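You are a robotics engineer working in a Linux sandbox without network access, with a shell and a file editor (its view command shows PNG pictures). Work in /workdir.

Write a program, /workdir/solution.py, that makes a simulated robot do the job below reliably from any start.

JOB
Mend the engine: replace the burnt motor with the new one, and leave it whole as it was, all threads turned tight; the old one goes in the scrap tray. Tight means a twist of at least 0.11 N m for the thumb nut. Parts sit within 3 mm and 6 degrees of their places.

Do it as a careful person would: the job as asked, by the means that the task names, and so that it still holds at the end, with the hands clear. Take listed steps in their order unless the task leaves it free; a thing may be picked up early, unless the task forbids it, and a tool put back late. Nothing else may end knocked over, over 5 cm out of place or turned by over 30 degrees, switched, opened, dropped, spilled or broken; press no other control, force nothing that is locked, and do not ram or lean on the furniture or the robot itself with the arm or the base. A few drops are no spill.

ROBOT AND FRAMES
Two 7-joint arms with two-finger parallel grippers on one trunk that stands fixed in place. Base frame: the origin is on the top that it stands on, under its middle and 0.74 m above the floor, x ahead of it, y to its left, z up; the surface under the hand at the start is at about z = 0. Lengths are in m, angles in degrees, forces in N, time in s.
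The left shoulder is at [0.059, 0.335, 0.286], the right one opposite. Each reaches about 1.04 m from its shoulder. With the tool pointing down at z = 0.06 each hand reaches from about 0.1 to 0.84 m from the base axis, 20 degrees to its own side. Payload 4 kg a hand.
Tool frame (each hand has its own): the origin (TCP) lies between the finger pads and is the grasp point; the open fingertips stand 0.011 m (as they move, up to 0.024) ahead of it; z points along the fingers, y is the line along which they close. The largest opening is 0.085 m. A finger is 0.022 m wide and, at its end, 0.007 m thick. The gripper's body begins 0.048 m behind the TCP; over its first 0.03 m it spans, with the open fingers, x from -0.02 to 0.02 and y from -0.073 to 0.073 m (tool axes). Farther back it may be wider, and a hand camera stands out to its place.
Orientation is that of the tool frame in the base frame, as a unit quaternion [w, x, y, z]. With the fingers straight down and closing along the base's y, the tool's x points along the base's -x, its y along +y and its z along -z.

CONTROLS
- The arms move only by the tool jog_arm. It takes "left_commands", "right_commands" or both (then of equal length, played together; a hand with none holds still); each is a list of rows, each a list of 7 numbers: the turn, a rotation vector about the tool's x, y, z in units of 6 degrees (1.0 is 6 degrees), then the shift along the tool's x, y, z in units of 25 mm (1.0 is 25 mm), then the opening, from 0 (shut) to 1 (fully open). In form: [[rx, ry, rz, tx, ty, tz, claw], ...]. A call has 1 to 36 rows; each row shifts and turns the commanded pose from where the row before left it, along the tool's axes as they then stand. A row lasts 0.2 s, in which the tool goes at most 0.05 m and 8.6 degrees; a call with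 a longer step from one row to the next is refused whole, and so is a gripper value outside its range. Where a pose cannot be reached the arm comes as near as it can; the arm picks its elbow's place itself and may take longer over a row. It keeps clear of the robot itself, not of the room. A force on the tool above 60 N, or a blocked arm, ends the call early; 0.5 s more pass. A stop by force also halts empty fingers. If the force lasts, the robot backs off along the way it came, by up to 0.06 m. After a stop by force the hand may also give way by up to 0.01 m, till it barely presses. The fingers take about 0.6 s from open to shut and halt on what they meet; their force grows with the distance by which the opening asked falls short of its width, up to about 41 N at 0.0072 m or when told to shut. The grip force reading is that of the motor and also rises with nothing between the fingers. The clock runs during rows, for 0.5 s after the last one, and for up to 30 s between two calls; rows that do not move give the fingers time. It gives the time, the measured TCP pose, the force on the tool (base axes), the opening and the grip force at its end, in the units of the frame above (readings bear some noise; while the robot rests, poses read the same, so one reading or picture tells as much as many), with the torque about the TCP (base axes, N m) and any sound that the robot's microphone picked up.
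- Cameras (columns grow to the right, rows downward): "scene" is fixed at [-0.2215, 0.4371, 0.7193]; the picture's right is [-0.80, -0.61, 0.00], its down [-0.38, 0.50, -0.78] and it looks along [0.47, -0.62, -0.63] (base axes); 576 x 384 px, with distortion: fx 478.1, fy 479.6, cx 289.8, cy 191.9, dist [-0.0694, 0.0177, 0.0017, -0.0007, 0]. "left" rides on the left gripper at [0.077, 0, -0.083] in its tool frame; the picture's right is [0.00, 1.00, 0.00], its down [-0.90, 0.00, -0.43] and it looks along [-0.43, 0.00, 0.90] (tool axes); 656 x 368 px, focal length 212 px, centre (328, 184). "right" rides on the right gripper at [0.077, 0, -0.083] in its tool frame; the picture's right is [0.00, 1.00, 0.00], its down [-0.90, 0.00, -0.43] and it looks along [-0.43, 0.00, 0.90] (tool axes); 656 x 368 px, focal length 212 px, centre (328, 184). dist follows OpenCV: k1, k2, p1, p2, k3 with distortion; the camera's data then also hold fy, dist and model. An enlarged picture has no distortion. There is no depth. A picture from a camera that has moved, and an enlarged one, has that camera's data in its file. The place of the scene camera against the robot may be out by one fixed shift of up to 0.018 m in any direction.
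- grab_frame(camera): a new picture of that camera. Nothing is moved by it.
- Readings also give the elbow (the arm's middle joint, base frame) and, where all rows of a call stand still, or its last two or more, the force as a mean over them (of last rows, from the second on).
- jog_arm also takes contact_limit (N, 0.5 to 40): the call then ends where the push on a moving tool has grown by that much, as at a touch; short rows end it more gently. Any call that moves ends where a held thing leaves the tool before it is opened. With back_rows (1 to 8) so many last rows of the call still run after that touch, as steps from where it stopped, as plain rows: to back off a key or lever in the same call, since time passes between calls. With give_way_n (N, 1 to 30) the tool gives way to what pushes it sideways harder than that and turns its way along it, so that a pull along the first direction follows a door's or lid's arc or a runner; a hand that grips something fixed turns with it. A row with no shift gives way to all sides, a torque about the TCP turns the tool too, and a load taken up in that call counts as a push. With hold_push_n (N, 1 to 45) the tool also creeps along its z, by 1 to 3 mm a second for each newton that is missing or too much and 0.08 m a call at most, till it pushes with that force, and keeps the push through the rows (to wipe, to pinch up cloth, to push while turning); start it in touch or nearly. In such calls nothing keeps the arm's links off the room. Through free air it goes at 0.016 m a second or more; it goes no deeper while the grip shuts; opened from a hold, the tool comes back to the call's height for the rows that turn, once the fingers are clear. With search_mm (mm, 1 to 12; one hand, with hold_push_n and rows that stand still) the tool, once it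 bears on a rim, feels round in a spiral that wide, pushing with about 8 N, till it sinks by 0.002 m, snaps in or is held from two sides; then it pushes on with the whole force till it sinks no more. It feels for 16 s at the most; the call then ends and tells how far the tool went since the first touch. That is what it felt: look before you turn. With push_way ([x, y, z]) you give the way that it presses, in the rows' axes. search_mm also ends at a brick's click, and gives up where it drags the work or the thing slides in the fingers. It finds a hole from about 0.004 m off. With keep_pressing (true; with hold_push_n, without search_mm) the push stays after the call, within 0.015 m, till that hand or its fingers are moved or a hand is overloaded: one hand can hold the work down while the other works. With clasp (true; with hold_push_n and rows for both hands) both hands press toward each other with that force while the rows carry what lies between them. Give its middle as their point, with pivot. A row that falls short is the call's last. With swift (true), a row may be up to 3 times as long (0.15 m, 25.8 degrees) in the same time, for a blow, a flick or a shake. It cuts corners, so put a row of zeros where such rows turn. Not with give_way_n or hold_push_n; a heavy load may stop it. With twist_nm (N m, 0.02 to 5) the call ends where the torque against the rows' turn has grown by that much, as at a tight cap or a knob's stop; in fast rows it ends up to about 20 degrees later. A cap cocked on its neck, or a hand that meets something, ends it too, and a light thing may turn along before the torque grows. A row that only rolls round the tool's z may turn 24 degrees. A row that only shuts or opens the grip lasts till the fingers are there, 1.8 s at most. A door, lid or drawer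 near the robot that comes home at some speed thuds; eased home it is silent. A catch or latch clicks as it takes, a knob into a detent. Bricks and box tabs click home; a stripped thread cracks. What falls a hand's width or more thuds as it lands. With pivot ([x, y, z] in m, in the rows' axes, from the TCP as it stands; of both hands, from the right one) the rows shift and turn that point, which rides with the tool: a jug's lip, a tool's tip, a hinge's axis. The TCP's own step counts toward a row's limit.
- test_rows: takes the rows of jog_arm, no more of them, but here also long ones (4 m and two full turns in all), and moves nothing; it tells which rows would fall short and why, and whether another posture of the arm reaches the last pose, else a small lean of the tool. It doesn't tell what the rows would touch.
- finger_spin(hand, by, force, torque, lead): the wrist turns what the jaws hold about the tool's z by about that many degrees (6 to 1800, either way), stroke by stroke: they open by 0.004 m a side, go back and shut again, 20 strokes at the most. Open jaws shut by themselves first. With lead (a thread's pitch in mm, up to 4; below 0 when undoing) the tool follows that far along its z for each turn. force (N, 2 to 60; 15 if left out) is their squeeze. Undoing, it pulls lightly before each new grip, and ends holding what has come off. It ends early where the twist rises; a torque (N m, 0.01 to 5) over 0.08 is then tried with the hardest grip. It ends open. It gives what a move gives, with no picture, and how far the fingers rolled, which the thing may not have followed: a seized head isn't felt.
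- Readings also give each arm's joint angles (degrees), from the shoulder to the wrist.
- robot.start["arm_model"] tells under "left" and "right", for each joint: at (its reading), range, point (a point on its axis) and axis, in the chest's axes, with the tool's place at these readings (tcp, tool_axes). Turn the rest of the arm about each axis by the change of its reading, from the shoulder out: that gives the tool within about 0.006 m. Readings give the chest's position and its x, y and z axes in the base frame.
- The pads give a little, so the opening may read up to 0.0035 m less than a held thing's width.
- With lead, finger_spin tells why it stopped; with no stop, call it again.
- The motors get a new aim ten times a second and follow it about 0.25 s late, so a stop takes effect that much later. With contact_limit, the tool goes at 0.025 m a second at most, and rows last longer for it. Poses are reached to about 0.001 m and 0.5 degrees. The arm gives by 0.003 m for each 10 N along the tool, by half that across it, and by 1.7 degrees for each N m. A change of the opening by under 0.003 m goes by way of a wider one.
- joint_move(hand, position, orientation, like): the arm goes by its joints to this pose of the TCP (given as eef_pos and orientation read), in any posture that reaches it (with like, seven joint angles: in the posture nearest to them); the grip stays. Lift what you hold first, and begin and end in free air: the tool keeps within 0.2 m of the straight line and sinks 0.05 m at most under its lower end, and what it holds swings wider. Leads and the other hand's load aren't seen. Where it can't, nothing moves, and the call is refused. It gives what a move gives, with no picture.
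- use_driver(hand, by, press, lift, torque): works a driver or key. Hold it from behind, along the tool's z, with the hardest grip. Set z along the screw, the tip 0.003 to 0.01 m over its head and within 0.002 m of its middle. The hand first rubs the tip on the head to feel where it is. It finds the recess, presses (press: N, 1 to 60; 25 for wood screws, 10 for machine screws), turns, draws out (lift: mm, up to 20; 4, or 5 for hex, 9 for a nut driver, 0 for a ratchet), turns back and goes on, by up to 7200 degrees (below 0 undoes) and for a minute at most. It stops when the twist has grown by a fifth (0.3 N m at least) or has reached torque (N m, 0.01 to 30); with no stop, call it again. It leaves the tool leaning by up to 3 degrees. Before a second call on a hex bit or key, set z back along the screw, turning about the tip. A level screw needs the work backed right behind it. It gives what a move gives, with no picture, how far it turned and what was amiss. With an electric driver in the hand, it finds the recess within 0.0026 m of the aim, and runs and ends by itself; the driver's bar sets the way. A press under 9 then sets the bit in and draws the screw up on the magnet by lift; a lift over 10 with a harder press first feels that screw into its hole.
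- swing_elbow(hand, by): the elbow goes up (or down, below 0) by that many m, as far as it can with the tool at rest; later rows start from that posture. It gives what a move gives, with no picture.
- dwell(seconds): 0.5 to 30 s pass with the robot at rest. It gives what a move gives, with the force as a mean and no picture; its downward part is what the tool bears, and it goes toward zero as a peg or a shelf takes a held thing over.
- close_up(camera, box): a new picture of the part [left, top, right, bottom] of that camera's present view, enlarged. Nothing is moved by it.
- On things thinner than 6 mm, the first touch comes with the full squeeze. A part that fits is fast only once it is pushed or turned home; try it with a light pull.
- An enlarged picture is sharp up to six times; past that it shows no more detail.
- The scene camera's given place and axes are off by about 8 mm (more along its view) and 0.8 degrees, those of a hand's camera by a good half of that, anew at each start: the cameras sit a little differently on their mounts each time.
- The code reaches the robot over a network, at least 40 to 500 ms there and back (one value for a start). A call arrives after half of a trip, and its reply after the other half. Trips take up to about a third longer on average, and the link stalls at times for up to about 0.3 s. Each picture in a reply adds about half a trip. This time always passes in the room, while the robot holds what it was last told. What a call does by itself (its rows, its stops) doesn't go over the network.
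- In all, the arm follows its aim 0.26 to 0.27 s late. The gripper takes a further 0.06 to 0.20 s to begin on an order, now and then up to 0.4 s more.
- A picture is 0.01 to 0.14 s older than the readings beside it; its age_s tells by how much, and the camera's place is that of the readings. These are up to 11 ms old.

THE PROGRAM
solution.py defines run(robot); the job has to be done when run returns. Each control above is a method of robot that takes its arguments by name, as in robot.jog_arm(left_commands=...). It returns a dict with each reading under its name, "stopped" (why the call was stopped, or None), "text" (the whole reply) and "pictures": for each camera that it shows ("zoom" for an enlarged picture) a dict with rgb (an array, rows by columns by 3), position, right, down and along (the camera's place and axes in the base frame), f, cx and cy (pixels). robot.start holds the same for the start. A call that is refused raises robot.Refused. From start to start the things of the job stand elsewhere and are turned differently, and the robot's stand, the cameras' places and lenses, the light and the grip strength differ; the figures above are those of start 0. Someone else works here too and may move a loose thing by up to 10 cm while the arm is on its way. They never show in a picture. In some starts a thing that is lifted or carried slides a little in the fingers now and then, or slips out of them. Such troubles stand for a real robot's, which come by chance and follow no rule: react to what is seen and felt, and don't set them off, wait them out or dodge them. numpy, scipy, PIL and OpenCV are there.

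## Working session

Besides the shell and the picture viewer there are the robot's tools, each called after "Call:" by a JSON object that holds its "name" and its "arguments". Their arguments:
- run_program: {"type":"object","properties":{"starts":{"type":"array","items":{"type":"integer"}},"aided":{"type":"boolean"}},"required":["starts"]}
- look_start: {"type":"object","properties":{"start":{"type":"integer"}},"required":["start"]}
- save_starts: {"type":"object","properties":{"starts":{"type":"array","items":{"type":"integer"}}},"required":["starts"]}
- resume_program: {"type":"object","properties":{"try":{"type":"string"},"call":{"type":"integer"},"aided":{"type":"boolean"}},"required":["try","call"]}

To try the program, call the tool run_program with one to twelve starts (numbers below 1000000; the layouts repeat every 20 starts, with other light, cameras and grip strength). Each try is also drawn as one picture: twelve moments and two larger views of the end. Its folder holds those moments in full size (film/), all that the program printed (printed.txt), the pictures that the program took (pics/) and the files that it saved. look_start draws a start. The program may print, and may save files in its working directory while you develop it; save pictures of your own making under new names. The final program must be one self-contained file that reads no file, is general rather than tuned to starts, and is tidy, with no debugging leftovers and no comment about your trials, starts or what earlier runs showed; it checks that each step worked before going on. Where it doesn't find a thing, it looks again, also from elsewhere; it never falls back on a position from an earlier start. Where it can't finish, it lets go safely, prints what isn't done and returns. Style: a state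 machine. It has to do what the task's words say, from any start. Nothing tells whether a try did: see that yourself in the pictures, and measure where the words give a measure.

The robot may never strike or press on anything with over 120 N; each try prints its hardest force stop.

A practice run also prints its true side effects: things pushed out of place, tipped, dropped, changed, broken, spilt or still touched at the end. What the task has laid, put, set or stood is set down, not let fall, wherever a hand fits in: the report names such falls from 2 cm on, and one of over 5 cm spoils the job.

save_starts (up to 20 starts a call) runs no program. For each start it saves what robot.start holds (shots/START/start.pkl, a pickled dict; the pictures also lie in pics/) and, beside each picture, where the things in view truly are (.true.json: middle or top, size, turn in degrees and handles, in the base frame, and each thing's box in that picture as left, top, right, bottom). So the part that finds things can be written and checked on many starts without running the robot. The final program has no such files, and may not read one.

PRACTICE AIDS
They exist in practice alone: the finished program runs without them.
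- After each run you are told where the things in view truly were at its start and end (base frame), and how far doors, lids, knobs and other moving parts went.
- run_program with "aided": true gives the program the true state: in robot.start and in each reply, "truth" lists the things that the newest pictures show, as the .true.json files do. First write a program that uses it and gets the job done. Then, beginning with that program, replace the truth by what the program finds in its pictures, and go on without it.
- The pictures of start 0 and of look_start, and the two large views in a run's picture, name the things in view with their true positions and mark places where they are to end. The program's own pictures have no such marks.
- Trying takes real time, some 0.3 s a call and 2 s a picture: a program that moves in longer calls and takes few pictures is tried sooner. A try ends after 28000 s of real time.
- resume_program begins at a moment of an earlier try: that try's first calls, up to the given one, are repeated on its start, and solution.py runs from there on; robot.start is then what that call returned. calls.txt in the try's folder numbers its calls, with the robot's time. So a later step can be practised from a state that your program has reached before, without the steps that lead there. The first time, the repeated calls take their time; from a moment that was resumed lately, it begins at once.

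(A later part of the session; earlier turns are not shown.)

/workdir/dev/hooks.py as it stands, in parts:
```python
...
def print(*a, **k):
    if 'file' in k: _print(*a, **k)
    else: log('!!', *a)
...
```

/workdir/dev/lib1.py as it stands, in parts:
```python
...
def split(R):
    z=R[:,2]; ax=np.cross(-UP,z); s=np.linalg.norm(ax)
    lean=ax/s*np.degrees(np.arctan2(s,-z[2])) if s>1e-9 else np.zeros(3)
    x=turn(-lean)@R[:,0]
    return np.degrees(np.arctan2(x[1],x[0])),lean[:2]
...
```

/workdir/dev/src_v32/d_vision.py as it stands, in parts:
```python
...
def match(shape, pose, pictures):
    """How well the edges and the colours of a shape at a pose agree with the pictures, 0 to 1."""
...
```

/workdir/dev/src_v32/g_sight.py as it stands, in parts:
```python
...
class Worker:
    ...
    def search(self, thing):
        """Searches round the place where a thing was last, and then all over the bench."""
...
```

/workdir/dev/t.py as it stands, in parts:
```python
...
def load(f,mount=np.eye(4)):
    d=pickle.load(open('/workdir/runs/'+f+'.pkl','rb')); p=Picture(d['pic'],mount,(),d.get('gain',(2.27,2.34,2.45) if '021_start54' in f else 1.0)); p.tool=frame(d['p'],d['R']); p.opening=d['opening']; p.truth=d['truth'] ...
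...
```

```bash
cd /workdir && cat src/a_geometry.py src/c_parts.py; cat dev/drops2.py; cat dev/hooks.py; cat dev/tidy.txt; cat dev/snap.py
```

```text
"""Replaces the burnt motor of a model engine with the new one.

The left hand does the work and finds everything with its own camera, by
matching simple 3-D shapes of the parts to the pictures.  Lengths are in
metres and angles in degrees; a pose is a 4 x 4 matrix in the base frame.
"""
from collections import Counter, namedtuple
from contextlib import suppress
from enum import Enum, auto
from functools import lru_cache
from itertools import islice, product

import cv2
import numpy as np
from scipy.optimize import least_squares
from scipy.spatial import cKDTree
from scipy.spatial.transform import Rotation

UP = np.array([0.0, 0.0, 1.0])


class Trouble(Exception):
    """A step did not work out."""


class Stuck(Trouble):
    """What the fingers hold is caught on something."""


class NoView(Trouble):
    """The camera cannot be brought to see a place."""


# ---------------------------------------------------------------- geometry

def turn(vector):
    return Rotation.from_rotvec(np.radians(np.asarray(vector, float))).as_matrix()


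def turn_of(matrix):
    return np.degrees(Rotation.from_matrix(matrix).as_rotvec())


def frame(place=(0, 0, 0), axes=np.eye(3)):
    pose = np.eye(4)
    pose[:3, :3], pose[:3, 3] = axes, place
    return pose


def shift(x=0.0, y=0.0, z=0.0, yaw=0.0):
    return frame((x, y, z), turn((0, 0, yaw)))


def raised(pose, height):
    return shift(z=height) @ pose


def twist(step):
    return frame(step[:3], turn(step[3:]))


def inverse(pose):
    return frame(-pose[:3, :3].T @ pose[:3, 3], pose[:3, :3].T)


def carry(pose, points):
    return np.asarray(points, float) @ pose[:3, :3].T + pose[:3, 3]


def heading(pose):
    return np.degrees(np.arctan2(pose[1, 0], pose[0, 0]))


def tilt(pose):
    return np.degrees(np.arccos(np.clip(pose[2, 2], -1, 1)))


def wrap(angle):
    return (angle + 180) % 360 - 180


def apart(a, b):
    """The distance and the angle between two poses."""
    step = inverse(a) @ b
    return np.linalg.norm(step[:3, 3]), np.linalg.norm(turn_of(step[:3, :3]))


def slid(pivot, before, after):
    """How far a thing has shifted at a pivot, and how far it has turned."""
    return apart(pivot, after @ inverse(before) @ pivot)


def count_near(pose, poses, distance):
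    return sum(apart(pose, other)[0] < distance and apart(pose, other)[1] < 8 for other in poses)


def unit(vectors):
    return vectors / np.maximum(np.linalg.norm(vectors, axis=-1, keepdims=True), 1e-12)


# The engine's frame lies on the table midway between the two studs, with x toward
# the engine's front.  A part's frame lies in the middle of its foot.
STUD = 48
STUD_TIP = 0.115
NUT_TOPS = np.array([[-STUD, 0, 122], [STUD, 0, 122]]) / 1000


def stud_holes(radius):
    return [ring(radius, x, corners=14) for x in (-STUD, STUD)]


def nut_solids(x=0, z=0):
    return (Solid(ring(10.9, x), z + 6, z + 16, 'brass', holes=[ring(3, x, corners=12)], knurled=True),
            Solid(ring(7, x, corners=16), z, z + 6))


def stud_solids():
    return [Solid(ring(radius, x, corners=12), low, high, weight=weight) for x in (-STUD, STUD)
            for radius, low, high, weight in ((2.5, 43, 113.5, 2), (1.7, 113.5, 115, 1))]


def motor_shape(can, band, wheel):
    outline = oblong(-12, 12, 4, 26, 6.5)
    return Shape(box(-20, 20, -12, 12, 0, 3.5, can, weight=0.5),
                 Solid(outline, -18.2, 14, can, ALONG_X, weight=0.5),
                 Solid(outline, 14, 19, band, ALONG_X),
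                 Solid(ring(9, 0, 15), 21, 31, wheel, ALONG_X),
                 Solid(ring(4, 0, 15, 12), -32, -21, 'brown', ALONG_X, weight=0.5), step=0.002)


NUT = Shape(*nut_solids(), step=0.002)
NEW_MOTOR = motor_shape('grey', 'blue', 'brass')
BURNT_MOTOR = motor_shape('dark', 'dark', 'dark')
CLAMP = Shape(box(-56, 56, -12, 12, 10, 15, 'orange', 2, holes=stud_holes(3.25)),
              box(-56, -39, -12, 12, 0, 10, weight=0.3), box(39, 56, -12, 12, 0, 10, weight=0.3))
BALLAST = Shape(box(-58, 58, -17, 17, 0, 12, 'grey', 2, holes=stud_holes(3.25)))
CIRCUIT = Shape(box(-56, 56, -15, 15, 7, 9, 'green', 2, holes=stud_holes(3.25)),
                box(-9, 9, -9, 9, 9, 12, weight=0.5), box(-32, -18, -5, 5, 9, 11, weight=0.5),
                box(18, 32, -5, 5, 9, 11, weight=0.5), box(-54, 54, -12, 12, 0, 7, weight=0))
BODY = Shape(box(-86, 69.5, -21, 21, 0, 63, 'blue', holes=stud_holes(4.25)),
             box(-85, 69, -21.3, 21.3, 9, 12, 'brass', weight=0.5),
             box(-134.5, -86.5, -26, 26, 0, 77, 'blue', weight=0.6),
             box(-126.5, -94.5, -26.3, 26.3, 47.5, 71.5, 'dark', weight=0.6),
             box(-136, -85, -28, 28, 77, 81, 'grey', weight=0.4), step=0.004)
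NUT_PAIR = Shape(*nut_solids(-STUD, 106), *nut_solids(STUD, 106),
                 box(-86, 69.5, -21, 21, 60, 106, 'blue', weight=0), step=0.002)
ENGINE = Shape(*NUT_PAIR.solids[:4], box(-86, 69.5, -21, 21, 43, 106, 'blue'),
               box(-136, -85, -28, 28, 120, 124, 'grey'), step=0.004)
CHASSIS = Shape(box(-136.5, 73.5, -28, 28, 40, 43, 'dark'), box(-145, 82, -24, 24, 9, 40, weight=0),
                box(-24, 24, -16, 16, 43, 45.5, holes=[oblong(-20.5, 20.5, -12.5, 12.5)]), *stud_solids())
TRAY = Shape(box(-42, 42, -51, 51, 0, 4, 'red', weight=0.3),
             box(-45, -42, -54, 54, 0, 20), box(42, 45, -54, 54, 0, 20),
             box(-45, 45, -54, -51, 0, 20), box(-45, 45, 51, 54, 0, 20), step=0.005)
SERVICE_BOARD = Shape(box(-266, 204, -75, 75, 0, 9, 'wood', 3),
                      box(-113, 51, -38, 38, 9, 21, weight=0), step=0.008)
LEAFLET = Shape(Solid([[-96, 0], [96, 0], [96, 265], [92, 265]], -216, 216, axes=ALONG_X, weight=0),
                box(-216, 216, 0, 325, 0, 1, 'grey', axes=twist([0, -0.096, 0, 54.6, 0, 0])), step=0.012)
LEAFLET_ZONE = Shape(Solid([[-120, 0], [115, 0], [115, 285], [85, 285]], -238, 238, axes=ALONG_X, weight=0))
ENGINE_ZONE = Shape(box(-145, 85, -35, 35, 0, 175, weight=0))
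WALL = Shape(box(-700, 700, 540, 600, 0, 500, weight=0))
ROBOT_FOOT = Shape(Solid(ring(48), 0, 90, weight=0), box(-90, 52, -30, 30, 70, 120, weight=0),
                   box(-120, 25, -20, 20, 105, 500, weight=0),
                   Solid(ring(52, 60, 330), 0, 330, weight=0), Solid(ring(52, 60, -330), 0, 330, weight=0))


def fingertip(opening):
    """How far the fingertips stand ahead of the tool's origin."""
    return np.sqrt(0.0575 ** 2 - (opening / 2 - 0.0057) ** 2) - 0.033


def gripper(opening):
    """The hand's shape in the tool frame."""
    return gripper_shape(round(1000 * np.clip(opening, 0, 0.085)))


@lru_cache(None)
def gripper_shape(opening):
    half, end = opening / 2, 1000 * fingertip(opening / 1000)
    links = np.array([[half + 7, end - 12], [half, end - 38], [12, -60], [40, -66],
                      [half / 2 + 52, -48], [half + 15, end - 15]])
    return Shape(box(-11, 11, half, half + 7.5, end - 38, end, weight=0),
                 box(-11, 11, -half - 7.5, -half, end - 38, end, weight=0),
                 Solid(links, -17, 17, axes=ALONG_X, weight=0),
                 Solid(links[::-1] * (-1, 1), -17, 17, axes=ALONG_X, weight=0),
                 box(-30, 30, -43, 43, -90, -50, weight=0))


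WRIST = Shape(Solid(ring(46, corners=12), -330, -90, weight=0),
              box(30, 100, -24, 24, -130, -70, weight=0), box(30, 80, -48, 48, -195, -150, weight=0))
DROPS = Counter(); RNG = None; CHANCE = 0.011
def STAGE(s, a):
    """practice only: opens the fingers in the middle of a carry"""
    global RNG
    if RNG is None: RNG = np.random.default_rng(int(abs(sum(s.start['left_joint angles'])) * 1000) + int(s.start['pictures']['scene']['rgb'].sum()) % 1000)
    part, rows = JOB.bench.held, a.get('left_commands')
    if not part or not rows or len(rows) < 3 or 'hold_push_n' in a or DROPS[part.name] >= 1 or sum(DROPS.values()) >= 4: return None
    if RNG.random() > (3.5 if 'nut' in part.name else 0.8) * (0.2 if 'contact_limit' not in a and len(rows) > 8 else 0.02): return None
    DROPS[part.name] += 1; k = RNG.integers(len(rows) - 1); wide = min(1, (JOB.hand.opening + 0.012) / WIDEST)
    new = [r[:6] + [wide if i >= k else r[6]] for i, r in enumerate(rows[:k + 5])]
    s.r.jog_arm(left_commands=new); s.calls += 1
    d = dict(s.r.jog_arm(left_commands=[[0] * 7])); d['stopped'] = 'staged: the held thing left the tool'
    T = JOB.hand.pose
    for r in rows[:k + 1]: T = T @ frame(np.array(r[3:6]) * 0.025, turn(np.array(r[:3]) * 6))
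    log('!! STAGED DROP', part.name, 'near', (T[:3, 3] * 1000).round())
    return d


# ======================================================= development hooks
import pickle, time, base64, traceback
np.set_printoptions(precision=4, suppress=True, linewidth=200)
LOG = open('log.txt', 'a')
def log(*a): print(*a, file=LOG, flush=True)
NAMES = {'body': ('engine body', (-.033, 0, .042)), 'clamp': ('motor clamp', (0, 0, .0075)), 'ballast block': ('ballast block', (0, 0, .006)),
         'circuit board': ('circuit board', (0, 0, .006)), 'front nut': ('thumb nut', (0, 0, .008)), 'rear nut': ('thumb nut', (0, 0, .008)),
         'new motor': ('new motor', (-.001, 0, .013)), 'burnt motor': ('burnt motor', (-.001, 0, .013)), 'chassis': ('engine chassis', (-.031, 0, .062)),
         'leaflet': ('engine leaflet', (0, 0, .133)), 'scrap tray': ('scrap tray', (0, 0, .01)), 'service board': ('service board', (-.031, 0, .011))}
class Proxy:
    def __init__(s, robot, calls=0): s.r = robot; s.start = robot.start; s.Refused = robot.Refused; s.calls = calls; s.last = robot.start; s.truth = []
    def __getattr__(s, k):
        def f(**a):
            s.calls += 1
            d = STAGE and k == 'jog_arm' and STAGE(s, a)
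            try: d = d or getattr(s.r, k)(**a)
            except s.Refused as e: log('    REFUSED', k, str(e)[:200]); raise
            if 'time_s' in d: s.last = d
            if k == 'close_up': s.truth = d.get('truth', []); s.pic = d['pictures']['zoom']
            if k == 'jog_arm':
                side = 'left' if 'left_commands' in a else 'right'; rows = a.pop(side + '_commands')
                w, x, y, z = d[side + '_orientation']; st = stance(frame(d[side + '_eef_pos'], Rotation.from_quat([x, y, z, w]).as_matrix()), -90)
                log(f"    #{s.calls} {d['time_s']} {side[0]} {len(rows)}r w{rows[-1][6]*85:.0f} {a or ''} at {(st[:3]*1000).round(1)} {st[3:].round(1)} f{d[side+'_ft_force']} tz{d[side+'_ft_torque'][2]} o{d[side+'_opening']*1000:.1f} q{[round(v) for v in d[side+'_joint angles']]} {(d['stopped'] or '')[:150].replace('the commanded pose is now the measured one','')}", *[l for l in d['text'].split('\n') if 'sound' in l[:20] or 'hear' in l[:20]])
            elif k == 'test_rows':
                if 'every row is in reach' not in d['text']: log('    test_rows', d['text'][27:200])
            elif k == 'swing_elbow': log(f"    #{s.calls} {d['time_s']} SWING", d['left_eef_pos'], d['left_joint angles'], d['left_elbow'], d['stopped'])
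            elif k == 'joint_move': log(f"    #{s.calls} {d['time_s']} JOINT_MOVE", d['left_eef_pos'], d['left_joint angles'], d['stopped'])
            elif k == 'finger_spin': log(f"    #{s.calls} {d['time_s']} spin", d['text'].split('truth')[0].split('\n')[-3:], d['left_eef_pos'], d['left_opening'])
            return d
        return f
def versus(thing, pose, truth):
    if pose is None: return 'none'
    name, c = NAMES.get(thing.name, (None, (0, 0, 0))); c = carry(pose, c)
    s = f"{(c*1000).round(1)} yaw {heading(pose):.1f} tilt {tilt(pose):.1f}"
    t = [t for t in truth if t['name'] == name]
    if t:
        t = min(t, key=lambda t: np.linalg.norm(c - t['centre'])); s += f" | ERR {((c - t['centre'])*1000).round(1)} true yaw {t['yaw']} tilt {t['tilt']}"
    return s
_look, _fits, _step, _calibrate = Worker.look, Worker.fits, Job.step, calibrate
def look(self, *a, **k):
    p = _look(self, *a, **k); p.number = ROBOT.calls; p.truth = ROBOT.truth
    pickle.dump(dict(pic=ROBOT.pic, p=self.hand.pose[:3, 3], R=self.hand.pose[:3, :3], opening=self.hand.opening, truth=ROBOT.truth, mount=self.mount, gain=self.gain), open(f'p{p.number}.pkl', 'wb'))
    return p
FITS = []
def fits(self, thing, guesses, pictures, freedom, **k):
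    t = time.process_time(); r = _fits(self, thing, guesses, pictures, freedom, **k); who = traceback.extract_stack()[-2].name
    log(f"  FIT {who} {thing.name} pics {[p.number for p in pictures]} n {sum(map(len, guesses))} marks {[round(m, 2) for m, _ in r[:4]]}", versus(thing, r[0][1], pictures[-1].truth), f'cpu {time.process_time()-t:.1f}')
    FITS.append(dict(who=who, name=thing.name, pics=[p.number for p in pictures], prior=thing.pose, found=r[:4], freedom=freedom, options=k, held=self.bench.held and self.bench.held.name, poses={t.name: t.pose for t in self.bench.things}))
    pickle.dump(FITS, open('fits.pkl', 'wb'))
    return r
def calibrate(views, engine):
    m, e = _calibrate(views, engine); log('  CAL', len(views), (m[:3, 3] * 1000).round(1), turn_of(m[:3, :3]).round(2), 'engine', (e[:2, 3] * 1000).round(1), round(heading(e), 2)); return m, e
def snapshot(self):
    b = self.bench
    return dict(things={t.name: {k: getattr(t, k) for k in ('pose', 'last', 'turns', 'tight', 'fallen') if hasattr(t, k)} for t in b.things}, held=b.held and b.held.name, hold=b.hold and tuple(b.hold),
                mount=self.mount, gain=self.gain, room=b.spare_room and b.spare_room.number, measured=self.engine_measured, width=self.hand.width, calls=ROBOT.calls)
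def step(self, state):
    if state is State.PLAN and self.surveyed: pickle.dump(snapshot(self), open(f's{ROBOT.calls}.pkl', 'wb'))
    else: log(f"{state.name} {self.part and self.part.name} #{ROBOT.calls} t {ROBOT.last['time_s']}")
    if STOP and STOP(self, state): return State.DONE
    r = _step(self, state)
    if state in (State.PICK, State.MAKE_ROOM) and self.bench.held: log('  HOLD', self.bench.hold.width, self.bench.hold.ready, (self.bench.hold.tool[:3, 3] * 1000).round(1), stance(self.bench.hold.tool, 0)[3:].round(1))
    return r
_check = Worker.check_hold
def check_hold(self):
    before = self.bench.hold; r = _check(self); part = self.bench.held
    log('  HELD', part.name, 'stayed', r, 'ready', self.bench.hold.ready, '| was', versus(part, self.hand.pose @ inverse(before.tool), ROBOT.truth), '| now', versus(part, part.pose, ROBOT.truth).split('|')[-1][:24]); return r
Worker.look, Worker.fits, Job.step, Worker.check_hold = look, fits, step, check_hold
_print = print
def print(*a, **k):
    if 'file' in k: _print(*a, **k)
    else: log('!!', *a)
STOP = SNAP = STAGE = None
def run(robot):
    try: run_(robot)
    except Exception as e: log(traceback.format_exc()); _print('CRASH', repr(e)[:100])
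def run_(robot):
    global ROBOT, JOB
    ROBOT = Proxy(robot)
    JOB = job = Job(ROBOT)
    if not SNAP: job.run()
    else:
        s = pickle.loads(base64.b64decode(SNAP[min(SNAP, key=lambda t: abs(t - robot.start['time_s']))])); b = job.bench; ROBOT.calls += s['calls']
        for t in b.things:
            t.fallen = s['things'][t.name]['pose'] is None and t.name != 'new motor'; t.__dict__.update(s['things'][t.name])
            if t.name == s['held']: b.held, b.hold = t, Hold(*s['hold'])
        job.mount, job.engine_measured, job.hand.width, job.surveyed = s['mount'], s['measured'], s['width'], True
        s['roompic']['rgb'] = cv2.imdecode(s['roompic']['rgb'], 1); job.gain = s.get('gain', 1.0); b.spare_room = Picture(s['roompic'], job.mount, (), job.gain); b.spare_room.number = s['room']
        state = State.PLAN; job.berth = b.chassis.pose
        while state is not State.DONE: state = job.step(state)
    log('END', ROBOT.last['time_s'])
state is State.PLAN and not job.bench.held and not job.bench.burnt.fallen and all(p.pose is not None and not job.bench.astray(p) for p in job.bench.stack[1:])
import glob,pickle,sys,time
exec(''.join(open(f).read() for f in sorted(glob.glob('/workdir/src/*.py'))))
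np.set_printoptions(precision=3,suppress=True,linewidth=200)
class R0:
    def __init__(s,n): s.start=pickle.load(open(f'/workdir/shots/{n%20}/start.pkl','rb'))
def bench_of(run,n):
    s=pickle.load(open(f'/workdir/runs/{run}/s{n}.pkl','rb')); b=Bench(Hand(R0(int(run.split('start')[1])),'left'))
    for t in b.things:
        t.__dict__.update(s['things'][t.name])
        if t.name==s['held']: b.held,b.hold=t,Hold(*s['hold'])
    return b
```

```bash
cd /workdir && cat > dev/leafmove.py <<'E'
import pickle,glob,sys,re,numpy as np
for run in sys.argv[1:]:
    fs=sorted(glob.glob(f'/workdir/runs/{run}/p*.pkl'),key=lambda f:int(re.findall(r'p(\d+)\.pkl',f)[0]))
    last=None
    for f in fs:
        d=pickle.load(open(f,'rb'))
        t=[t for t in d['truth'] if 'leaflet' in t['name']]
        if t:
            c=np.r_[t[0]['centre'],t[0]['yaw']]
            if last is None or np.abs(c-last[0])[:3].max()>0.0008 or abs(c[3]-last[0][3])>0.5: print(run,f.split('/')[-1],c,'prev seen',last and last[1])
            last=(c,f.split('/')[-1])
E
python3 dev/leafmove.py 032_start302 032_start303 032_start306 032_start315
```

```text
032_start302 p4.pkl [ 4.69e-01 -1.40e-02  1.33e-01 -1.07e+02] prev seen None
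032_start302 p660.pkl [ 4.71e-01 -1.70e-02  1.33e-01 -1.07e+02] prev seen p653.pkl
032_start303 p4.pkl [ 4.23e-01  4.80e-02  1.33e-01 -9.10e+01] prev seen None
032_start303 p378.pkl [ 4.29e-01  5.10e-02  1.33e-01 -9.20e+01] prev seen p295.pkl
032_start306 p5.pkl [  0.462  -0.096   0.133 -87.   ] prev seen None
032_start306 p80.pkl [  0.461  -0.097   0.133 -87.   ] prev seen p35.pkl
032_start306 p610.pkl [  0.457  -0.1     0.133 -85.   ] prev seen p601.pkl
032_start315 p4.pkl [ 4.07e-01  2.10e-02  1.33e-01 -9.70e+01] prev seen None
032_start315 p315.pkl [ 4.17e-01  2.50e-02  1.33e-01 -9.90e+01] prev seen p233.pkl
```

```bash
cd /workdir && cat dev/lg.sh; grep -n '^!!' runs/032_start306/log.txt | head -60; grep -n '^!!' runs/032_start321/log.txt | head -60
```

```text
#!/bin/bash
# lg.sh run from to : log lines between call numbers
awk -v a=$2 -v b=$3 '{ if (match($0,/#[0-9]+/)) n=substr($0,RSTART+1,RLENGTH-1)+0; if (n>=a && n<=b) print }' /workdir/runs/$1/log.txt | sed "s/ q\[[^]]*\] / /; s/ (left hand): the force on the tool changed by as much as was asked; the comm.*/ C/; s/ cpu.*//; s/'contact_limit'/cl/; s/'hold_push_n'/hp/; s/'twist_nm'/tw/; s/  */ /g; s/stopped in row/stop/; s/(left hand)//" | cut -c1-${4:-210}
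61:!! STAGED DROP front nut near [346. 221. 196.]
63:!! LAY_ASIDE, front nut: the hand did not get there (staged: the held thing left the tool)
121:!! STAGED DROP rear nut near [189.  24. 174.]
123:!! LAY_ASIDE, rear nut: the hand did not get there (staged: the held thing left the tool)
296:!! FIT, new motor: the hand did not get there (stopped in row 7 (left hand): the held thing left the tool; the commanded pose is now the measured one)
514:!! MAKE_ROOM, front nut: there is no way to take hold of it
543:!! MAKE_ROOM, front nut: the fingers did not close on it
584:!! LAY_ASIDE, front nut: it did not come down on what was to bear it
594:!! LAY_ASIDE, front nut: it did not come down on what was to bear it
604:!! LAY_ASIDE, front nut: it did not come down on what was to bear it
614:!! LAY_ASIDE, front nut: it did not come down on what was to bear it
624:!! LAY_ASIDE, front nut: it did not come down on what was to bear it
634:!! LAY_ASIDE, front nut: it did not come down on what was to bear it
644:!! LAY_ASIDE, front nut: it did not come down on what was to bear it
654:!! LAY_ASIDE, front nut: it did not come down on what was to bear it
664:!! LAY_ASIDE, front nut: it did not come down on what was to bear it
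674:!! LAY_ASIDE, front nut: it did not come down on what was to bear it
683:!! LAY_ASIDE, front nut: it did not come down on what was to bear it
692:!! LAY_ASIDE, front nut: it did not come down on what was to bear it
701:!! LAY_ASIDE, front nut: it did not come down on what was to bear it
710:!! LAY_ASIDE, front nut: it did not come down on what was to bear it
719:!! LAY_ASIDE, front nut: it did not come down on what was to bear it
728:!! LAY_ASIDE, front nut: it did not come down on what was to bear it
737:!! LAY_ASIDE, front nut: it did not come down on what was to bear it
746:!! it did not come down on what was to bear it
752:!! it did not come down on what was to bear it
758:!! Not done: the front nut is not known to be fitted.
6:!! SURVEY: the hand did not get there (out of reach)
168:!! STAGED DROP rear nut near [273. 237. 197.]
170:!! LAY_ASIDE, rear nut: the hand did not get there (staged: the held thing left the tool)
390:!! PICK, ballast block: the fingers did not close on it
568:!! STAGED DROP front nut near [396. 293. 117.]
570:!! FIT, front nut: the hand did not get there (staged: the held thing left the tool)
655:!! LAY_ASIDE, front nut: the hand did not get there (stopped in row 10 (left hand): the held thing left the tool; the commanded pose is now the measured one)
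683:!! PICK, front nut: it has slipped out of the fingers
799:!! FIT, front nut: there is no clear way for the hand
824:!! FIT, front nut: there is no clear way for the hand
848:!! FIT, front nut: there is no clear way for the hand
872:!! FIT, front nut: there is no clear way for the hand
897:!! FIT, front nut: there is no clear way for the hand
922:!! FIT, front nut: there is no clear way for the hand
946:!! FIT, front nut: there is no clear way for the hand
971:!! FIT, front nut: there is no clear way for the hand
995:!! FIT, front nut: there is no clear way for the hand
1020:!! FIT, front nut: there is no clear way for the hand
1044:!! FIT, front nut: there is no clear way for the hand
1069:!! FIT, front nut: there is no clear way for the hand
1094:!! FIT, front nut: there is no clear way for the hand
1118:!! FIT, front nut: there is no clear way for the hand
1143:!! FIT, front nut: there is no clear way for the hand
1167:!! FIT, front nut: there is no clear way for the hand
1192:!! FIT, front nut: there is no clear way for the hand
1216:!! FIT, front nut: there is no clear way for the hand
1230:!! Not done: the front nut is not known to be fitted.
```

```bash
cd /workdir && bash dev/lg.sh 032_start303 295 378 170; echo; grep -n '^!!' runs/032_start315/log.txt | head
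```

```text
 #296 602.0 l 10r w38 {cl: 6} at [181.4 64.6 131.3] [-235.9 -0.3 0. ] f[0.3, 0.8, 0.1] tz0.02 o37.7 
 #297 603.2 l 1r w38 at [178.7 64.6 132.2] [-235.5 0.1 -0.1] f[0.2, 0.5, 0.2] tz0.01 o37.7 
 #298 604.2 l 1r w38 at [180.2 64.8 132.1] [-235.5 0.1 0.1] f[0.0, -0.2, -0.6] tz0.01 o37.7 
 #299 606.1 l 1r w15 at [180.4 65.1 132. ] [-235.5 0.2 -0.1] f[2.0, 2.6, 0.4] tz-0.05 o22.0 
 #300 611.4 l 17r w15 at [179.2 66. 132.4] [-6.8 0.1 0.1] f[-1.7, 4.2, 0.2] tz-0.02 o21.7 
 #301 613.6 l 1r w31 at [179.1 66.1 132.2] [-6.4 0.1 0.2] f[0.8, 0.0, -0.2] tz0.01 o31.1 
 #302 617.7 l 11r w31 at [180. 64.7 132.3] [-236.8 -0.3 0.2] f[-0.5, 0.2, 1.1] tz0.03 o31.1 
 #303 618.7 l 1r w31 at [179.2 66.8 133.5] [-235.5 -0. -0.3] f[-0.2, -1.1, 0.1] tz-0.04 o31.1 
 #304 619.7 l 1r w31 at [179.4 64.8 132. ] [-235.5 0.4 0.2] f[0.3, 0.2, 0.1] tz0.0 o31.1 
 #305 621.6 l 1r w15 at [179.9 65.2 132.2] [-235.5 0.6 0.1] f[2.2, 2.8, 0.8] tz-0.01 o21.3 
 #306 626.4 l 17r w15 at [178.1 65.8 132.8] [-7.8 0.5 0.2] f[-1.3, 5.7, 1.7] tz0.01 o21.3 
 #307 628.9 l 1r w31 at [178. 66. 132.6] [-7.5 0.4 0.1] f[1.0, -0.1, -0.4] tz0.01 o31.7 
 #308 633.0 l 11r w31 at [180.4 64.6 133.7] [-236.6 0.1 0.1] f[0.0, -0.2, 0.8] tz0.0 o31.7 
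 #309 634.0 l 1r w31 at [179.8 65. 132.4] [-235.9 0.1 0.2] f[0.6, 0.3, -0.1] tz-0.02 o31.7 
 #310 635.8 l 1r w15 at [179.6 64.9 132.6] [-235.9 0.1 0.2] f[0.4, -0.5, 0.3] tz-0.02 o22.2 
 #311 640.4 l 17r w15 at [177.9 65.7 133. ] [-7.5 0.1 0.3] f[-2.4, 5.0, 0.0] tz0.0 o22.2 
 #312 642.5 l 1r w31 at [177.7 65.8 132.9] [-7.3 0. 0.1] f[-0.8, -0.1, -0.2] tz0.01 o30.8 
 #313 646.6 l 11r w31 at [179. 64.7 131.5] [-236.5 -0.1 0.1] f[0.2, 0.0, -0.2] tz0.01 o30.8 
 #314 647.6 l 1r w31 at [179.6 64.1 134.1] [-235.7 0.2 -0.4] f[1.1, -0.2, -0.3] tz0.03 o30.8 
 #315 648.6 l 1r w31 at [178.6 66.8 133.8] [-235.7 -0.1 0.1] f[-0.2, -0.3, -0.3] tz0.0 o30.8 
 #316 649.6 l 1r w31 at [179.7 65.6 133.6] [-235.7 -0.1 0.1] f[0.1, -0.2, -0.2] tz-0.02 o30.8 
 #317 651.5 l 1r w15 at [179.1 65.3 133.6] [-235.7 0.3 0.4] f[-0.6, -0.2, 0.7] tz0.01 o21.8 
 #318 656.2 l 17r w15 at [179.9 65.1 134.3] [-7.5 0.3 0.3] f[-2.5, 3.5, -3.5] tz0.0 o21.2 
 #319 657.8 l 1r w31 at [179.8 65.1 134.4] [-7.2 0.1 0.3] f[0.1, 0.2, 0.2] tz-0.01 o31.5 
 #320 662.2 l 11r w31 at [181.2 64.6 134.4] [-235.8 0.1 0.2] f[0.1, -0.1, 0.4] tz-0.03 o31.5 
 #321 663.2 l 1r w31 at [179.8 65.9 134.5] [-235.5 0.1 0.2] f[0.6, 0.3, 0.4] tz-0.02 o31.5 
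 #322 665.1 l 1r w15 at [179.8 65.9 134.6] [-235.5 0.1 0.2] f[0.3, -0.2, -0.8] tz0.01 o21.8 
 #323 669.7 l 17r w15 at [180.8 65.2 135. ] [-7.5 0.1 0.1] f[1.1, -0.2, 2.2] tz0.01 o21.8 
 #324 671.4 l 1r w31 at [179.3 65.1 133.9] [-7.5 0.1 0.1] f[0.4, 0.2, -0.1] tz-0.03 o31.0 
 #325 675.5 l 11r w31 at [179. 65. 134.4] [-236.1 -0.2 0.1] f[0.7, 0.5, -0.2] tz0.03 o31.0 
 #326 677.5 l 1r w15 at [179.7 65.4 134.2] [-235.9 -0.1 0.1] f[0.6, -0.3, -0.5] tz-0.02 o21.5 
 #327 682.2 l 17r w15 at [178.2 65.6 134.5] [-7.3 0.1 0.1] f[-0.5, 3.4, -0.1] tz0.01 o21.5 
 #328 683.3 l 1r w31 at [179.1 64.1 134.6] [-7.3 0.1 0.1] f[-0.8, -0.6, 0.4] tz0.03 o30.8 
 #329 687.5 l 11r w31 at [179. 64.7 134.4] [-236.1 -0.3 0.2] f[0.1, -0.1, -0.4] tz0.01 o30.8 
 #330 688.5 l 1r w31 at [179.6 65.1 135.4] [-235.4 0.1 -0.2] f[0.8, -1.0, 0.0] tz0.04 o30.8 
 #331 690.4 l 1r w15 at [179.3 64.9 135.3] [-235.5 0.1 -0.1] f[-2.1, -2.3, 0.3] tz0.02 o21.6 
 #332 694.9 l 17r w15 at [178.9 66.1 135.4] [-10.6 0.2 0.2] f[-0.4, 2.8, 0.2] tz-0.01 o21.6 
 #333 696.6 l 1r w31 at [179.1 66.1 136.4] [-11.1 0.2 0.1] f[0.2, 0.4, 0.2] tz-0.01 o31.6 
 #334 700.8 l 11r w31 at [179.5 63.6 135.5] [-235.7 0.3 -0.2] f[0.1, 0.0, 0.0] tz-0.02 o31.6 
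 #335 701.9 l 1r w31 at [179.5 66.1 135.4] [-235.5 0.2 -0.1] f[-0.3, -0.8, 0.1] tz0.02 o31.6 
 #336 703.8 l 1r w15 at [179.6 66.2 135.4] [-235.7 -0.1 0.1] f[2.2, -2.3, 0.1] tz-0.02 o22.1 
 #337 708.4 l 17r w15 at [179.9 67. 135.7] [-7.1 0. -0. ] f[1.2, 0.2, 0.7] tz0.0 o22.1 
 #338 709.8 l 1r w31 at [179.8 67. 135.7] [-7.2 0. -0. ] f[0.1, 0.1, 0.8] tz0.0 o30.6 
 #339 714.0 l 11r w31 at [180.7 66.9 136.6] [-235.7 -0.2 0.1] f[-0.5, 0.1, 0.9] tz0.04 o30.6 
 #340 715.0 l 1r w31 at [179.4 65.3 135.7] [-235.4 0.1 -0.2] f[0.1, -0.7, -0.1] tz-0.04 o30.6 
 #341 716.9 l 1r w15 at [179.8 65.6 135.9] [-235.3 0.4 -0.3] f[1.7, 1.4, 0.6] tz-0.02 o21.3 
 #342 721.5 l 17r w15 at [178.1 66.8 136.3] [-7.7 0.2 -0. ] f[-2.7, 5.3, 4.3] tz-0.02 o21.3 
 #343 723.1 l 1r w31 at [178.1 66.7 136.3] [-7.6 0.2 -0. ] f[0.8, 0.7, -0.1] tz-0.01 o31.7 
 #344 727.2 l 11r w31 at [179.1 64.5 134.9] [-236.3 0. -0.2] f[0.5, -0.6, 0.7] tz0.0 o31.7 
 #345 728.2 l 1r w31 at [179. 66.2 136.8] [-235.5 0.4 0.2] f[-0.1, -0.3, -0.3] tz0.01 o31.7 
 #346 729.2 l 1r w31 at [179.7 65.3 137.9] [-235.5 -0.1 -0.1] f[-0.3, -0.3, 0.3] tz-0.01 o31.7 
 #347 730.3 l 1r w31 at [178.9 64.6 136.7] [-236.1 -0. -0.3] f[0.2, 0.3, -0.1] tz-0.05 o31.7 
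 #348 731.5 l 1r w15 at [180.3 65. 136.6] [-236.1 -0.3 0. ] f[2.7, 0.1, -0.2] tz-0.04 o22.0 
 #349 736.2 l 17r w15 at [177.4 66.3 136.6] [-7.1 0.2 0.1] f[-0.6, 5.8, 1.1] tz-0.01 o22.0 
 #350 737.7 l 1r w0 at [177.4 66.3 136.5] [-7.2 0.1 -0.1] f[-1.7, 5.2, 1.2] tz-0.01 o22.0 
 #351 739.9 l 7r w0 {cl: 3.5} at [180.5 64.6 144.2] [-7.6 -0.1 -0.3] f[1.0, 0.8, -0.3] tz0.01 o22.0 
 #352 741.0 l 2r w0 {cl: 7} at [179.3 65.8 154.2] [-7.6 -0.1 -0.2] f[0.3, -0.7, -0.7] tz-0.01 o22.0 
 #353 742.1 SWING [0.1795, 0.0658, 0.1547] [-56.8, -44.4, -84.2, 125.8, 131.7, -68.6, -175.5] [-0.1143, 0.0836, 0.5803] None
LAY_ASIDE rear nut #353 t 742.1
 #354 743.2 SWING [0.1795, 0.0658, 0.1547] [-56.8, -44.4, -84.2, 125.8, 131.7, -68.6, -175.5] [-0.1143, 0.0836, 0.5803] None
 test_rows row 1, 2, 3, 4, 5, 6, 7, 8 (row 1: the arm would meet the robot's body; short by 0.067 m and 17.0 degrees; another posture of the arm reaches the last pose)
 test_rows row 1, 2, 3, 4, 5, 6, 7, 8, 9 (row 1: the arm would meet the robot's body; short by 0.061 m and 17.0 degrees; another posture of the arm reaches the last pose)
 test_rows row 1, 2, 3, 4, 5, 6, 7, 8, 9 (row 1: the arm would meet the robot's body; short by 0.076 m and 17.0 degrees; another posture of the arm reaches the last pose)
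 test_rows row 1, 2, 3, 4, 5, 6, 7, 8, 9 (row 1: the arm would meet the robot's body; short by 0.065 m and 13.0 degrees; another posture of the arm reaches the last pose)
 test_rows row 1, 2, 3, 4, 5, 6, 7, 8, 9, 10 (row 1: the arm would meet the robot's body; short by 0.04 m and 18.0 degrees; another posture of the arm reaches the last po
 test_rows row 1, 2, 3, 4, 5, 6, 7, 8, 9, 10 (row 1: the arm would meet the robot's body; short by 0.007 m and 0.0 degrees; another posture of the arm reaches the last po
 test_rows row 1, 2, 3, 4, 5, 6, 7, 8, 9, 10, 11, 12, 13 (row 1: the arm would meet the robot's body; short by 0.007 m and 0.0 degrees; another posture of the arm reaches
 test_rows row 1, 2, 3, 4, 5, 6, 7, 8, 9 (row 1: the arm would meet the robot's body; short by 0.07 m and 17.0 degrees; another posture of the arm reaches the last pose)
 #364 748.4 SWING [0.1795, 0.0658, 0.1547] [-56.8, -44.4, -84.2, 125.8, 131.7, -68.6, -175.5] [-0.1143, 0.0836, 0.5803] None
!! STAGED DROP rear nut near [224. 264. 185.]
 #367 753.5 l 15r w0 at [320. 321.5 120.9] [-1.3 0. 0.5] f[0.0, -0.6, -0.1] tz0.04 o0.0 staged: the held thing left the tool
!! LAY_ASIDE, rear nut: the hand did not get there (staged: the held thing left the tool)
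RECOVER rear nut #367 t 753.5
 #368 754.5 l 1r w0 at [320. 321.5 120.9] [-1.3 0. 0.5] f[-0.5, -0.2, -0.4] tz0.02 o0.0 
 #369 757.1 l 9r w0 {cl: 7} at [321.9 321.6 166.9] [-1.3 0. 0.3] f[-0.5, 0.2, -0.5] tz0.02 o0.0 
 #370 759.4 SWING [0.3218, 0.3219, 0.1671] [-132.0, -11.8, -121.7, 128.7, 166.2, -46.2, -159.3] [0.1074, 0.2548, 0.6955] None
 #372 761.5 l 4r w0 at [348.8 320.4 279.7] [-1.8 -0. -0.2] f[0.1, 0.6, -0.3] tz0.02 o0.0 
 #373 773.9 JOINT_MOVE [0.3487, 0.3204, 0.2797] [-10.3, -0.4, -11.9, 112.3, 0.0, 67.7, 0.3] None
FIND rear nut #373 t 773.9
 #376 775.8 l 2r w85 at [318.1 274.6 239.8] [ 0.1 0. -0. ] f[-0.2, -0.6, 0.8] tz0.01 o85.4 
 #377 776.8 l 1r w85 at [320.4 270.3 240.2] [ 0.1 -0.1 0.1] f[0.1, 0.8, 0.1] tz-0.04 o85.4 
 FIT locate rear nut pics [378] n 29952 marks [0.58, 0.49, 0.46, 0.44] [209.5 261.5 16.8] yaw -0.2 tilt 0.0 | ERR [-0.5 -0.5 -0.2] true yaw 37.0 tilt 0

66:!! STAGED DROP front nut near [210.  20. 168.]
68:!! LAY_ASIDE, front nut: the hand did not get there (staged: the held thing left the tool)
249:!! STAGED DROP rear nut near [368. 373. 240.]
251:!! LAY_ASIDE, rear nut: the hand did not get there (staged: the held thing left the tool)
410:!! STAGED DROP clamp near [364. 413.  36.]
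528:!! STAGED DROP ballast block near [220.  65. 155.]
530:!! FIT, ballast block: it has slipped out of the fingers
550:!! MAKE_ROOM, ballast block: there is no way to take hold of it
565:!! MAKE_ROOM, ballast block: there is no way to take hold of it
580:!! PICK, ballast block: the fingers met something on the way in
```

```bash
cd /workdir && bash dev/lg.sh 032_start302 653 660 170; echo; bash dev/lg.sh 032_start306 601 610 170; echo;  bash dev/lg.sh 032_start306 35 80 150
```

```text
 #654 1079.2 l 17r w38 {cl: 6} at [463.9 270.8 30.5] [-119.5 21.7 -12.2] f[0.4, -0.3, -0.4] tz0.03 o37.1 
 #655 1080.4 l 1r w0 at [463.9 270.8 30.3] [-119.5 21.7 -12.2] f[0.0, 0.6, 0.2] tz-0.01 o21.3 
 #656 1082.4 l 7r w0 {cl: 7} at [463.8 271.1 65. ] [-119.4 21.7 -12.2] f[0.6, 0.1, -0.1] tz-0.03 o21.3 
 HOLD 0.022 False [ -9.8 -16.9 19.6] [ 60. 56.3 -32.5]
LAY_ASIDE front nut #656 t 1082.4
 #659 1089.4 l 28r w0 at [445.4 296.5 59.7] [ 60.2 45.1 -26. ] f[-0.1, 0.9, -0.4] tz-0.03 o21.3 
 FIT seatings front nut pics [660] n 1 marks [0.6] [453.7 310.6 44. ] yaw -0.5 tilt 13.0 | ERR [-0.3 -0.4 -1. ] true yaw -74.0 tilt 13
 FIT seatings front nut pics [660] n 1431 marks [0.64, 0.53, 0.52] [454.1 310.8 42.2] yaw -0.8 tilt 14.5 | ERR [ 0.1 -0.2 -2.8] true yaw -74.0 tilt 13
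 HELD front nut stayed True ready False | was [453.6 310.7 44. ] yaw -0.5 tilt 13.0 | ERR [-0.4 -0.3 -1. ] true yaw -74.0 tilt 13 | now ERR [-0.3 -0.4 -1. ] tr

 #602 1109.0 l 18r w23 {cl: 6} at [430.9 135.2 27.9] [-258.1 -29.5 -6.1] f[1.0, 0.1, 0.2] tz-0.04 o23.1 
 #603 1109.8 l 1r w23 at [427.3 135.5 26.6] [-258.5 -29.3 -6. ] f[0.3, 0.3, 0.2] tz0.03 o23.1 
 #604 1110.9 l 1r w0 at [427.6 136.3 26.6] [-258.3 -29.2 -6.1] f[-0.2, -0.1, 0.2] tz0.01 o16.1 
 #605 1117.4 l 29r w0 {cl: 7} at [427.3 135.8 170.4] [-258.3 -29.2 -6.1] f[0.0, -0.5, -0.4] tz-0.03 o16.1 
 HOLD 0.016 False [15.5 15.6 8. ] [-30. -77.9 45. ]
LAY_ASIDE front nut #605 t 1117.4
 #606 1118.2 l 1r w0 {cl: 7} at [427.7 135.5 175.9] [-258.5 -29.3 -6. ] f[-0.2, 1.3, -0.4] tz-0.02 o16.1 
 #609 1121.6 l 9r w0 at [467.7 295.8 60. ] [-269.6 -29.7 0.1] f[-1.0, 0.4, -0.2] tz0.03 o16.1 
 FIT seatings front nut pics [610] n 1 marks [0.2] [467.5 280.4 44.3] yaw 90.3 tilt 90.3 | ERR [-0.5 0.4 0.3] true yaw -90.0 tilt 89
 FIT seatings front nut pics [610] n 1431 marks [0.48, 0.47, 0.44] [466.9 287.8 48.3] yaw 90.1 tilt 90.1 | ERR [-1.1 7.8 4.3] true yaw -90.0 tilt 89
 HELD front nut stayed False ready False | was [467.7 280.4 44.3] yaw 90.3 tilt 90.3 | ERR [-0.3 0.4 0.3] true yaw -90.0 tilt 89 | now ERR [-1.1 7.6 4.2] tr
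LAY_ASIDE front nut #610 t 1121.6

 #36 72.5 l 9r w38 {cl: 6} at [ 177.6 -126.8 131.9] [-245.1 0. -0. ] f[-1.2, 0.4, -0.5] tz0.02 o37.5 
 #37 73.2 l 1r w38 at [ 180. -128.6 132.6] [-245.6 -0.2 -0. ] f[-0.8, 0.1, 0.4] tz-0.01 o37.5 
 #38 74.9 l 1r w15 at [ 179.7 -128.8 132.5] [-245.7 -0.1 -0.1] f[0.0, -0.4, 0.7] tz0.0 o21.4 
 #39 80.5 l 17r w15 at [ 179.6 -128.6 133. ] [-265.5 -0.1 -0.3] f[-0.2, 0.0, -0.1] tz0.04 o21.4 
 #40 81.5 l 1r w31 at [ 179.6 -128.6 133. ] [-265.5 -0.1 -0.3] f[-0.7, 0.1, -0.1] tz-0.02 o31.5 
 #41 87.0 l 16r w31 at [ 180.3 -128.5 133. ] [-245.6 -0.4 -0.2] f[0.1, -0.9, -0.1] tz-0.01 o31.5 
 #42 87.7 l 1r w31 at [ 179.2 -128.3 132.6] [-245.5 0.2 0. ] f[-0.3, -0.7, -0.2] tz0.01 o31.5 
 #43 88.9 l 1r w15 at [ 179.3 -128.1 132.5] [-245.5 0.2 0. ] f[-0.4, 0.1, 0.0] tz-0.03 o21.4 
 #44 94.4 l 17r w15 at [ 178.1 -128.1 133. ] [-265.1 0.4 0.1] f[-1.1, 3.8, 0.4] tz0.02 o21.4 
 #45 95.3 l 1r w31 at [ 179.1 -128.5 133.5] [-265.2 0.2 0. ] f[0.3, -0.6, 0.5] tz-0.01 o31.1 
 #46 100.9 l 16r w31 at [ 179.6 -128.4 133.9] [-245.9 0.1 0.1] f[-0.7, 0.1, -0.4] tz0.01 o31.1 
 #47 102.6 l 1r w15 at [ 178.4 -128.9 133.9] [-245.9 -0.1 0.1] f[-2.2, -0.9, 1.5] tz0.01 o22.2 
 #48 108.0 l 17r w15 at [ 178.8 -128.7 133.9] [-265.4 -0.2 -0.1] f[0.8, -4.1, 0.3] tz-0.04 o21.7 
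 #49 109.0 l 1r w31 at [ 178.2 -127.9 133.7] [-265.8 0.5 -0.3] f[0.3, 0.3, -0.5] tz-0.02 o32.2 
 #50 114.4 l 16r w31 at [ 178.9 -127.4 133.6] [-246. 0.3 -0. ] f[-0.1, -0.4, 0.5] tz0.04 o32.2 
 #51 115.2 l 1r w31 at [ 179.4 -128. 134.1] [-245.4 0.3 -0.2] f[0.2, 0.4, -0.4] tz-0.01 o32.2 
 #52 116.7 l 1r w15 at [ 178.5 -128.4 134. ] [-244.9 0.3 -0. ] f[-2.1, -2.1, 0.0] tz0.03 o21.9 
 #53 122.0 l 17r w15 at [ 179.1 -128.5 134.7] [-264.6 -0.2 -0.3] f[2.6, 1.7, 2.6] tz-0.03 o21.9 
 #54 123.0 l 1r w31 at [ 179.1 -129.3 133.1] [-265.1 -0.2 -0.2] f[-0.1, -0.9, -0.6] tz-0.01 o31.3 
 #55 129.2 l 16r w31 at [ 178.7 -128.5 134.5] [-245.5 -0.3 0. ] f[0.2, 0.4, 0.3] tz0.02 o31.3 
 #56 130.2 l 1r w15 at [ 179. -128.4 134.6] [-245.5 -0.2 -0. ] f[2.0, 1.8, 1.4] tz-0.03 o21.2 
 #57 135.5 l 17r w15 at [ 178.8 -128.5 135.2] [-265.5 0. -0.2] f[0.1, 1.8, 2.5] tz0.02 o21.2 
 #58 137.2 l 1r w31 at [ 179.5 -129.1 134.2] [-265.5 0. -0.2] f[0.1, -0.4, 0.6] tz0.0 o31.4 
 #59 142.8 l 16r w31 at [ 179.4 -128.6 134. ] [-245.7 -0.4 0.1] f[-0.6, -0.6, 0.0] tz-0.02 o31.4 
 #60 143.6 l 1r w31 at [ 179.2 -128.8 136.1] [-245.6 0.4 -0.2] f[0.1, 0.8, -0.4] tz0.02 o31.4 
 #61 145.3 l 1r w15 at [ 178.3 -128. 136.1] [-245.1 0.3 -0.2] f[-0.2, -0.1, 0.2] tz0.03 o21.6 
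 #62 150.6 l 17r w15 at [ 178.2 -128.1 136.3] [-265.5 0.3 0. ] f[-1.6, 1.0, 0.0] tz-0.03 o21.6 
 #63 151.8 l 1r w31 at [ 178.7 -128.3 136. ] [-265.4 0.7 -0.3] f[0.3, 0.1, 0.5] tz0.01 o31.3 
 #64 157.2 l 16r w31 at [ 179.1 -128.2 136.4] [-246. 0.1 -0.2] f[-0.6, 0.2, 0.4] tz-0.01 o31.3 
 #65 158.9 l 1r w15 at [ 178.5 -128.5 136.3] [-245.5 0.1 -0.2] f[-2.5, -1.5, 0.5] tz-0.06 o22.1 
 #66 164.3 l 17r w15 at [ 179.3 -128.1 136.3] [-265.7 0.3 -0.2] f[0.0, -1.3, 0.6] tz-0.02 o22.1 
 #67 165.1 l 1r w0 at [ 179.3 -128.1 136.3] [-265.7 0.3 -0.2] f[0.4, -0.4, 1.2] tz0.01 o22.1 
 #68 167.1 l 7r w0 {cl: 3.5} at [ 178.2 -128.5 143.8] [-265.7 0.3 -0.2] f[-0.1, 0.4, 0.1] tz0.0 o22.1 
 #69 168.0 l 2r w0 {cl: 7} at [ 178.5 -128.6 153.7] [-265.7 0.3 -0.2] f[0.2, 0.3, -0.6] tz0.02 o22.1 
 #70 170.3 SWING [0.1787, -0.1288, 0.1536] [88.1, 31.8, 19.0, 94.7, -11.6, 55.6, -159.4] [0.073, 0.1086, 0.6421] None
LAY_ASIDE front nut #70 t 170.3
!! STAGED DROP front nut near [346. 221. 196.]
 #74 176.3 l 25r w0 at [387.1 258. 166.1] [-23.7 0. -0. ] f[0.0, 0.6, -0.1] tz-0.06 o0.0 staged: the held thing left the tool
!! LAY_ASIDE, front nut: the hand did not get there (staged: the held thing left the tool)
RECOVER front nut #74 t 176.3
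 #75 177.1 l 1r w0 at [387.1 258. 166.1] [-23.7 0. -0. ] f[-0.4, -0.1, -0.2] tz0.01 o0.0 
 #76 179.4 l 9r w0 {cl: 7} at [387.4 257.8 211.8] [-23.7 -0. -0.1] f[-0.7, 0.1, 0.2] tz0.0 o0.0 
FIND front nut #76 t 179.4
 #79 182.0 l 9r w85 at [436.5 257.6 238.7] [-90. 0.1 0.2] f[-0.4, -0.6, -0.1] tz0.01 o84.9 
 FIT locate front nut pics [80] n 16952 marks [0.44, 0.43, 0.42, 0.42] [430.6 120.1 10.9] yaw 122.5 tilt 90.0 | ERR [-0.4 0.1 -0.1] true yaw -47.0 til
```

```bash
cd /workdir && cat > dev/lq.sh <<'E'
#!/bin/bash
# lq.sh run from to : as lg.sh, with joints, without forces
awk -v a=$2 -v b=$3 '{ if (match($0,/#[0-9]+/)) n=substr($0,RSTART+1,RLENGTH-1)+0; if (n>=a && n<=b) print }' /workdir/runs/$1/log.txt | grep -v '^  FIT' | sed "s/ f\[[^]]*\] tz[^ ]* / /; s/ (left hand): the force on the tool changed by as much as was asked; the comm.*/ C/; s/ cpu.*//; s/'contact_limit'/cl/; s/'hold_push_n'/hp/; s/'twist_nm'/tw/; s/  */ /g; s/stopped in row/stop/; s/(left hand)//" | cut -c1-${4:-170}
E
python3 - <<'E'
import re,glob
for f in sorted(glob.glob('/workdir/runs/03[12]_start*/log.txt')):
    prev=1; out=[]
    for l in open(f):
        m=re.search(r'#(\d+) .* l \d+r .* q\[([^\]]*)\]',l)
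        if m:
            q=[int(v) for v in m.group(2).split(',')]
            s=q[5]>0
            if s!=prev: out.append((int(m.group(1)),q))
            prev=s
        if 'JOINT_MOVE' in l: out.append('JM'+l.split()[0])
    print(f.split('/')[-2],out)
E
```

```text
031_start212 []
031_start214 []
031_start217 []
031_start238 ['JM#168']
031_start241 []
031_start245 []
031_start260 []
031_start267 []
031_start268 []
031_start287 ['JM#137']
031_start290 []
031_start293 ['JM#168']
032_start302 []
032_start303 ['JM#88', (283, [-75, 64, -49, 139, 23, -23, 60]), 'JM#373', (376, [-6, -1, -17, 121, 0, 60, -12])]
032_start304 []
032_start306 []
032_start309 []
032_start311 ['JM#460']
032_start315 ['JM#84', 'JM#212', (222, [-58, 52, -27, 138, 54, -36, 22]), 'JM#311', (314, [-42, 5, -41, 116, 4, 60, -91])]
032_start316 []
032_start319 []
032_start321 ['JM#13', (211, [70, 62, 56, 138, 78, -4, -171]), (214, [71, 41, 39, 137, 50, 24, -147]), (722, [53, 48, 53, 140, 54, -24, 78]), (731, [68, 28, 72, 141, -30, 13, 128]), 'JM#814', (819, [28, 39, 32, 136, 52, -11, 93])]
```

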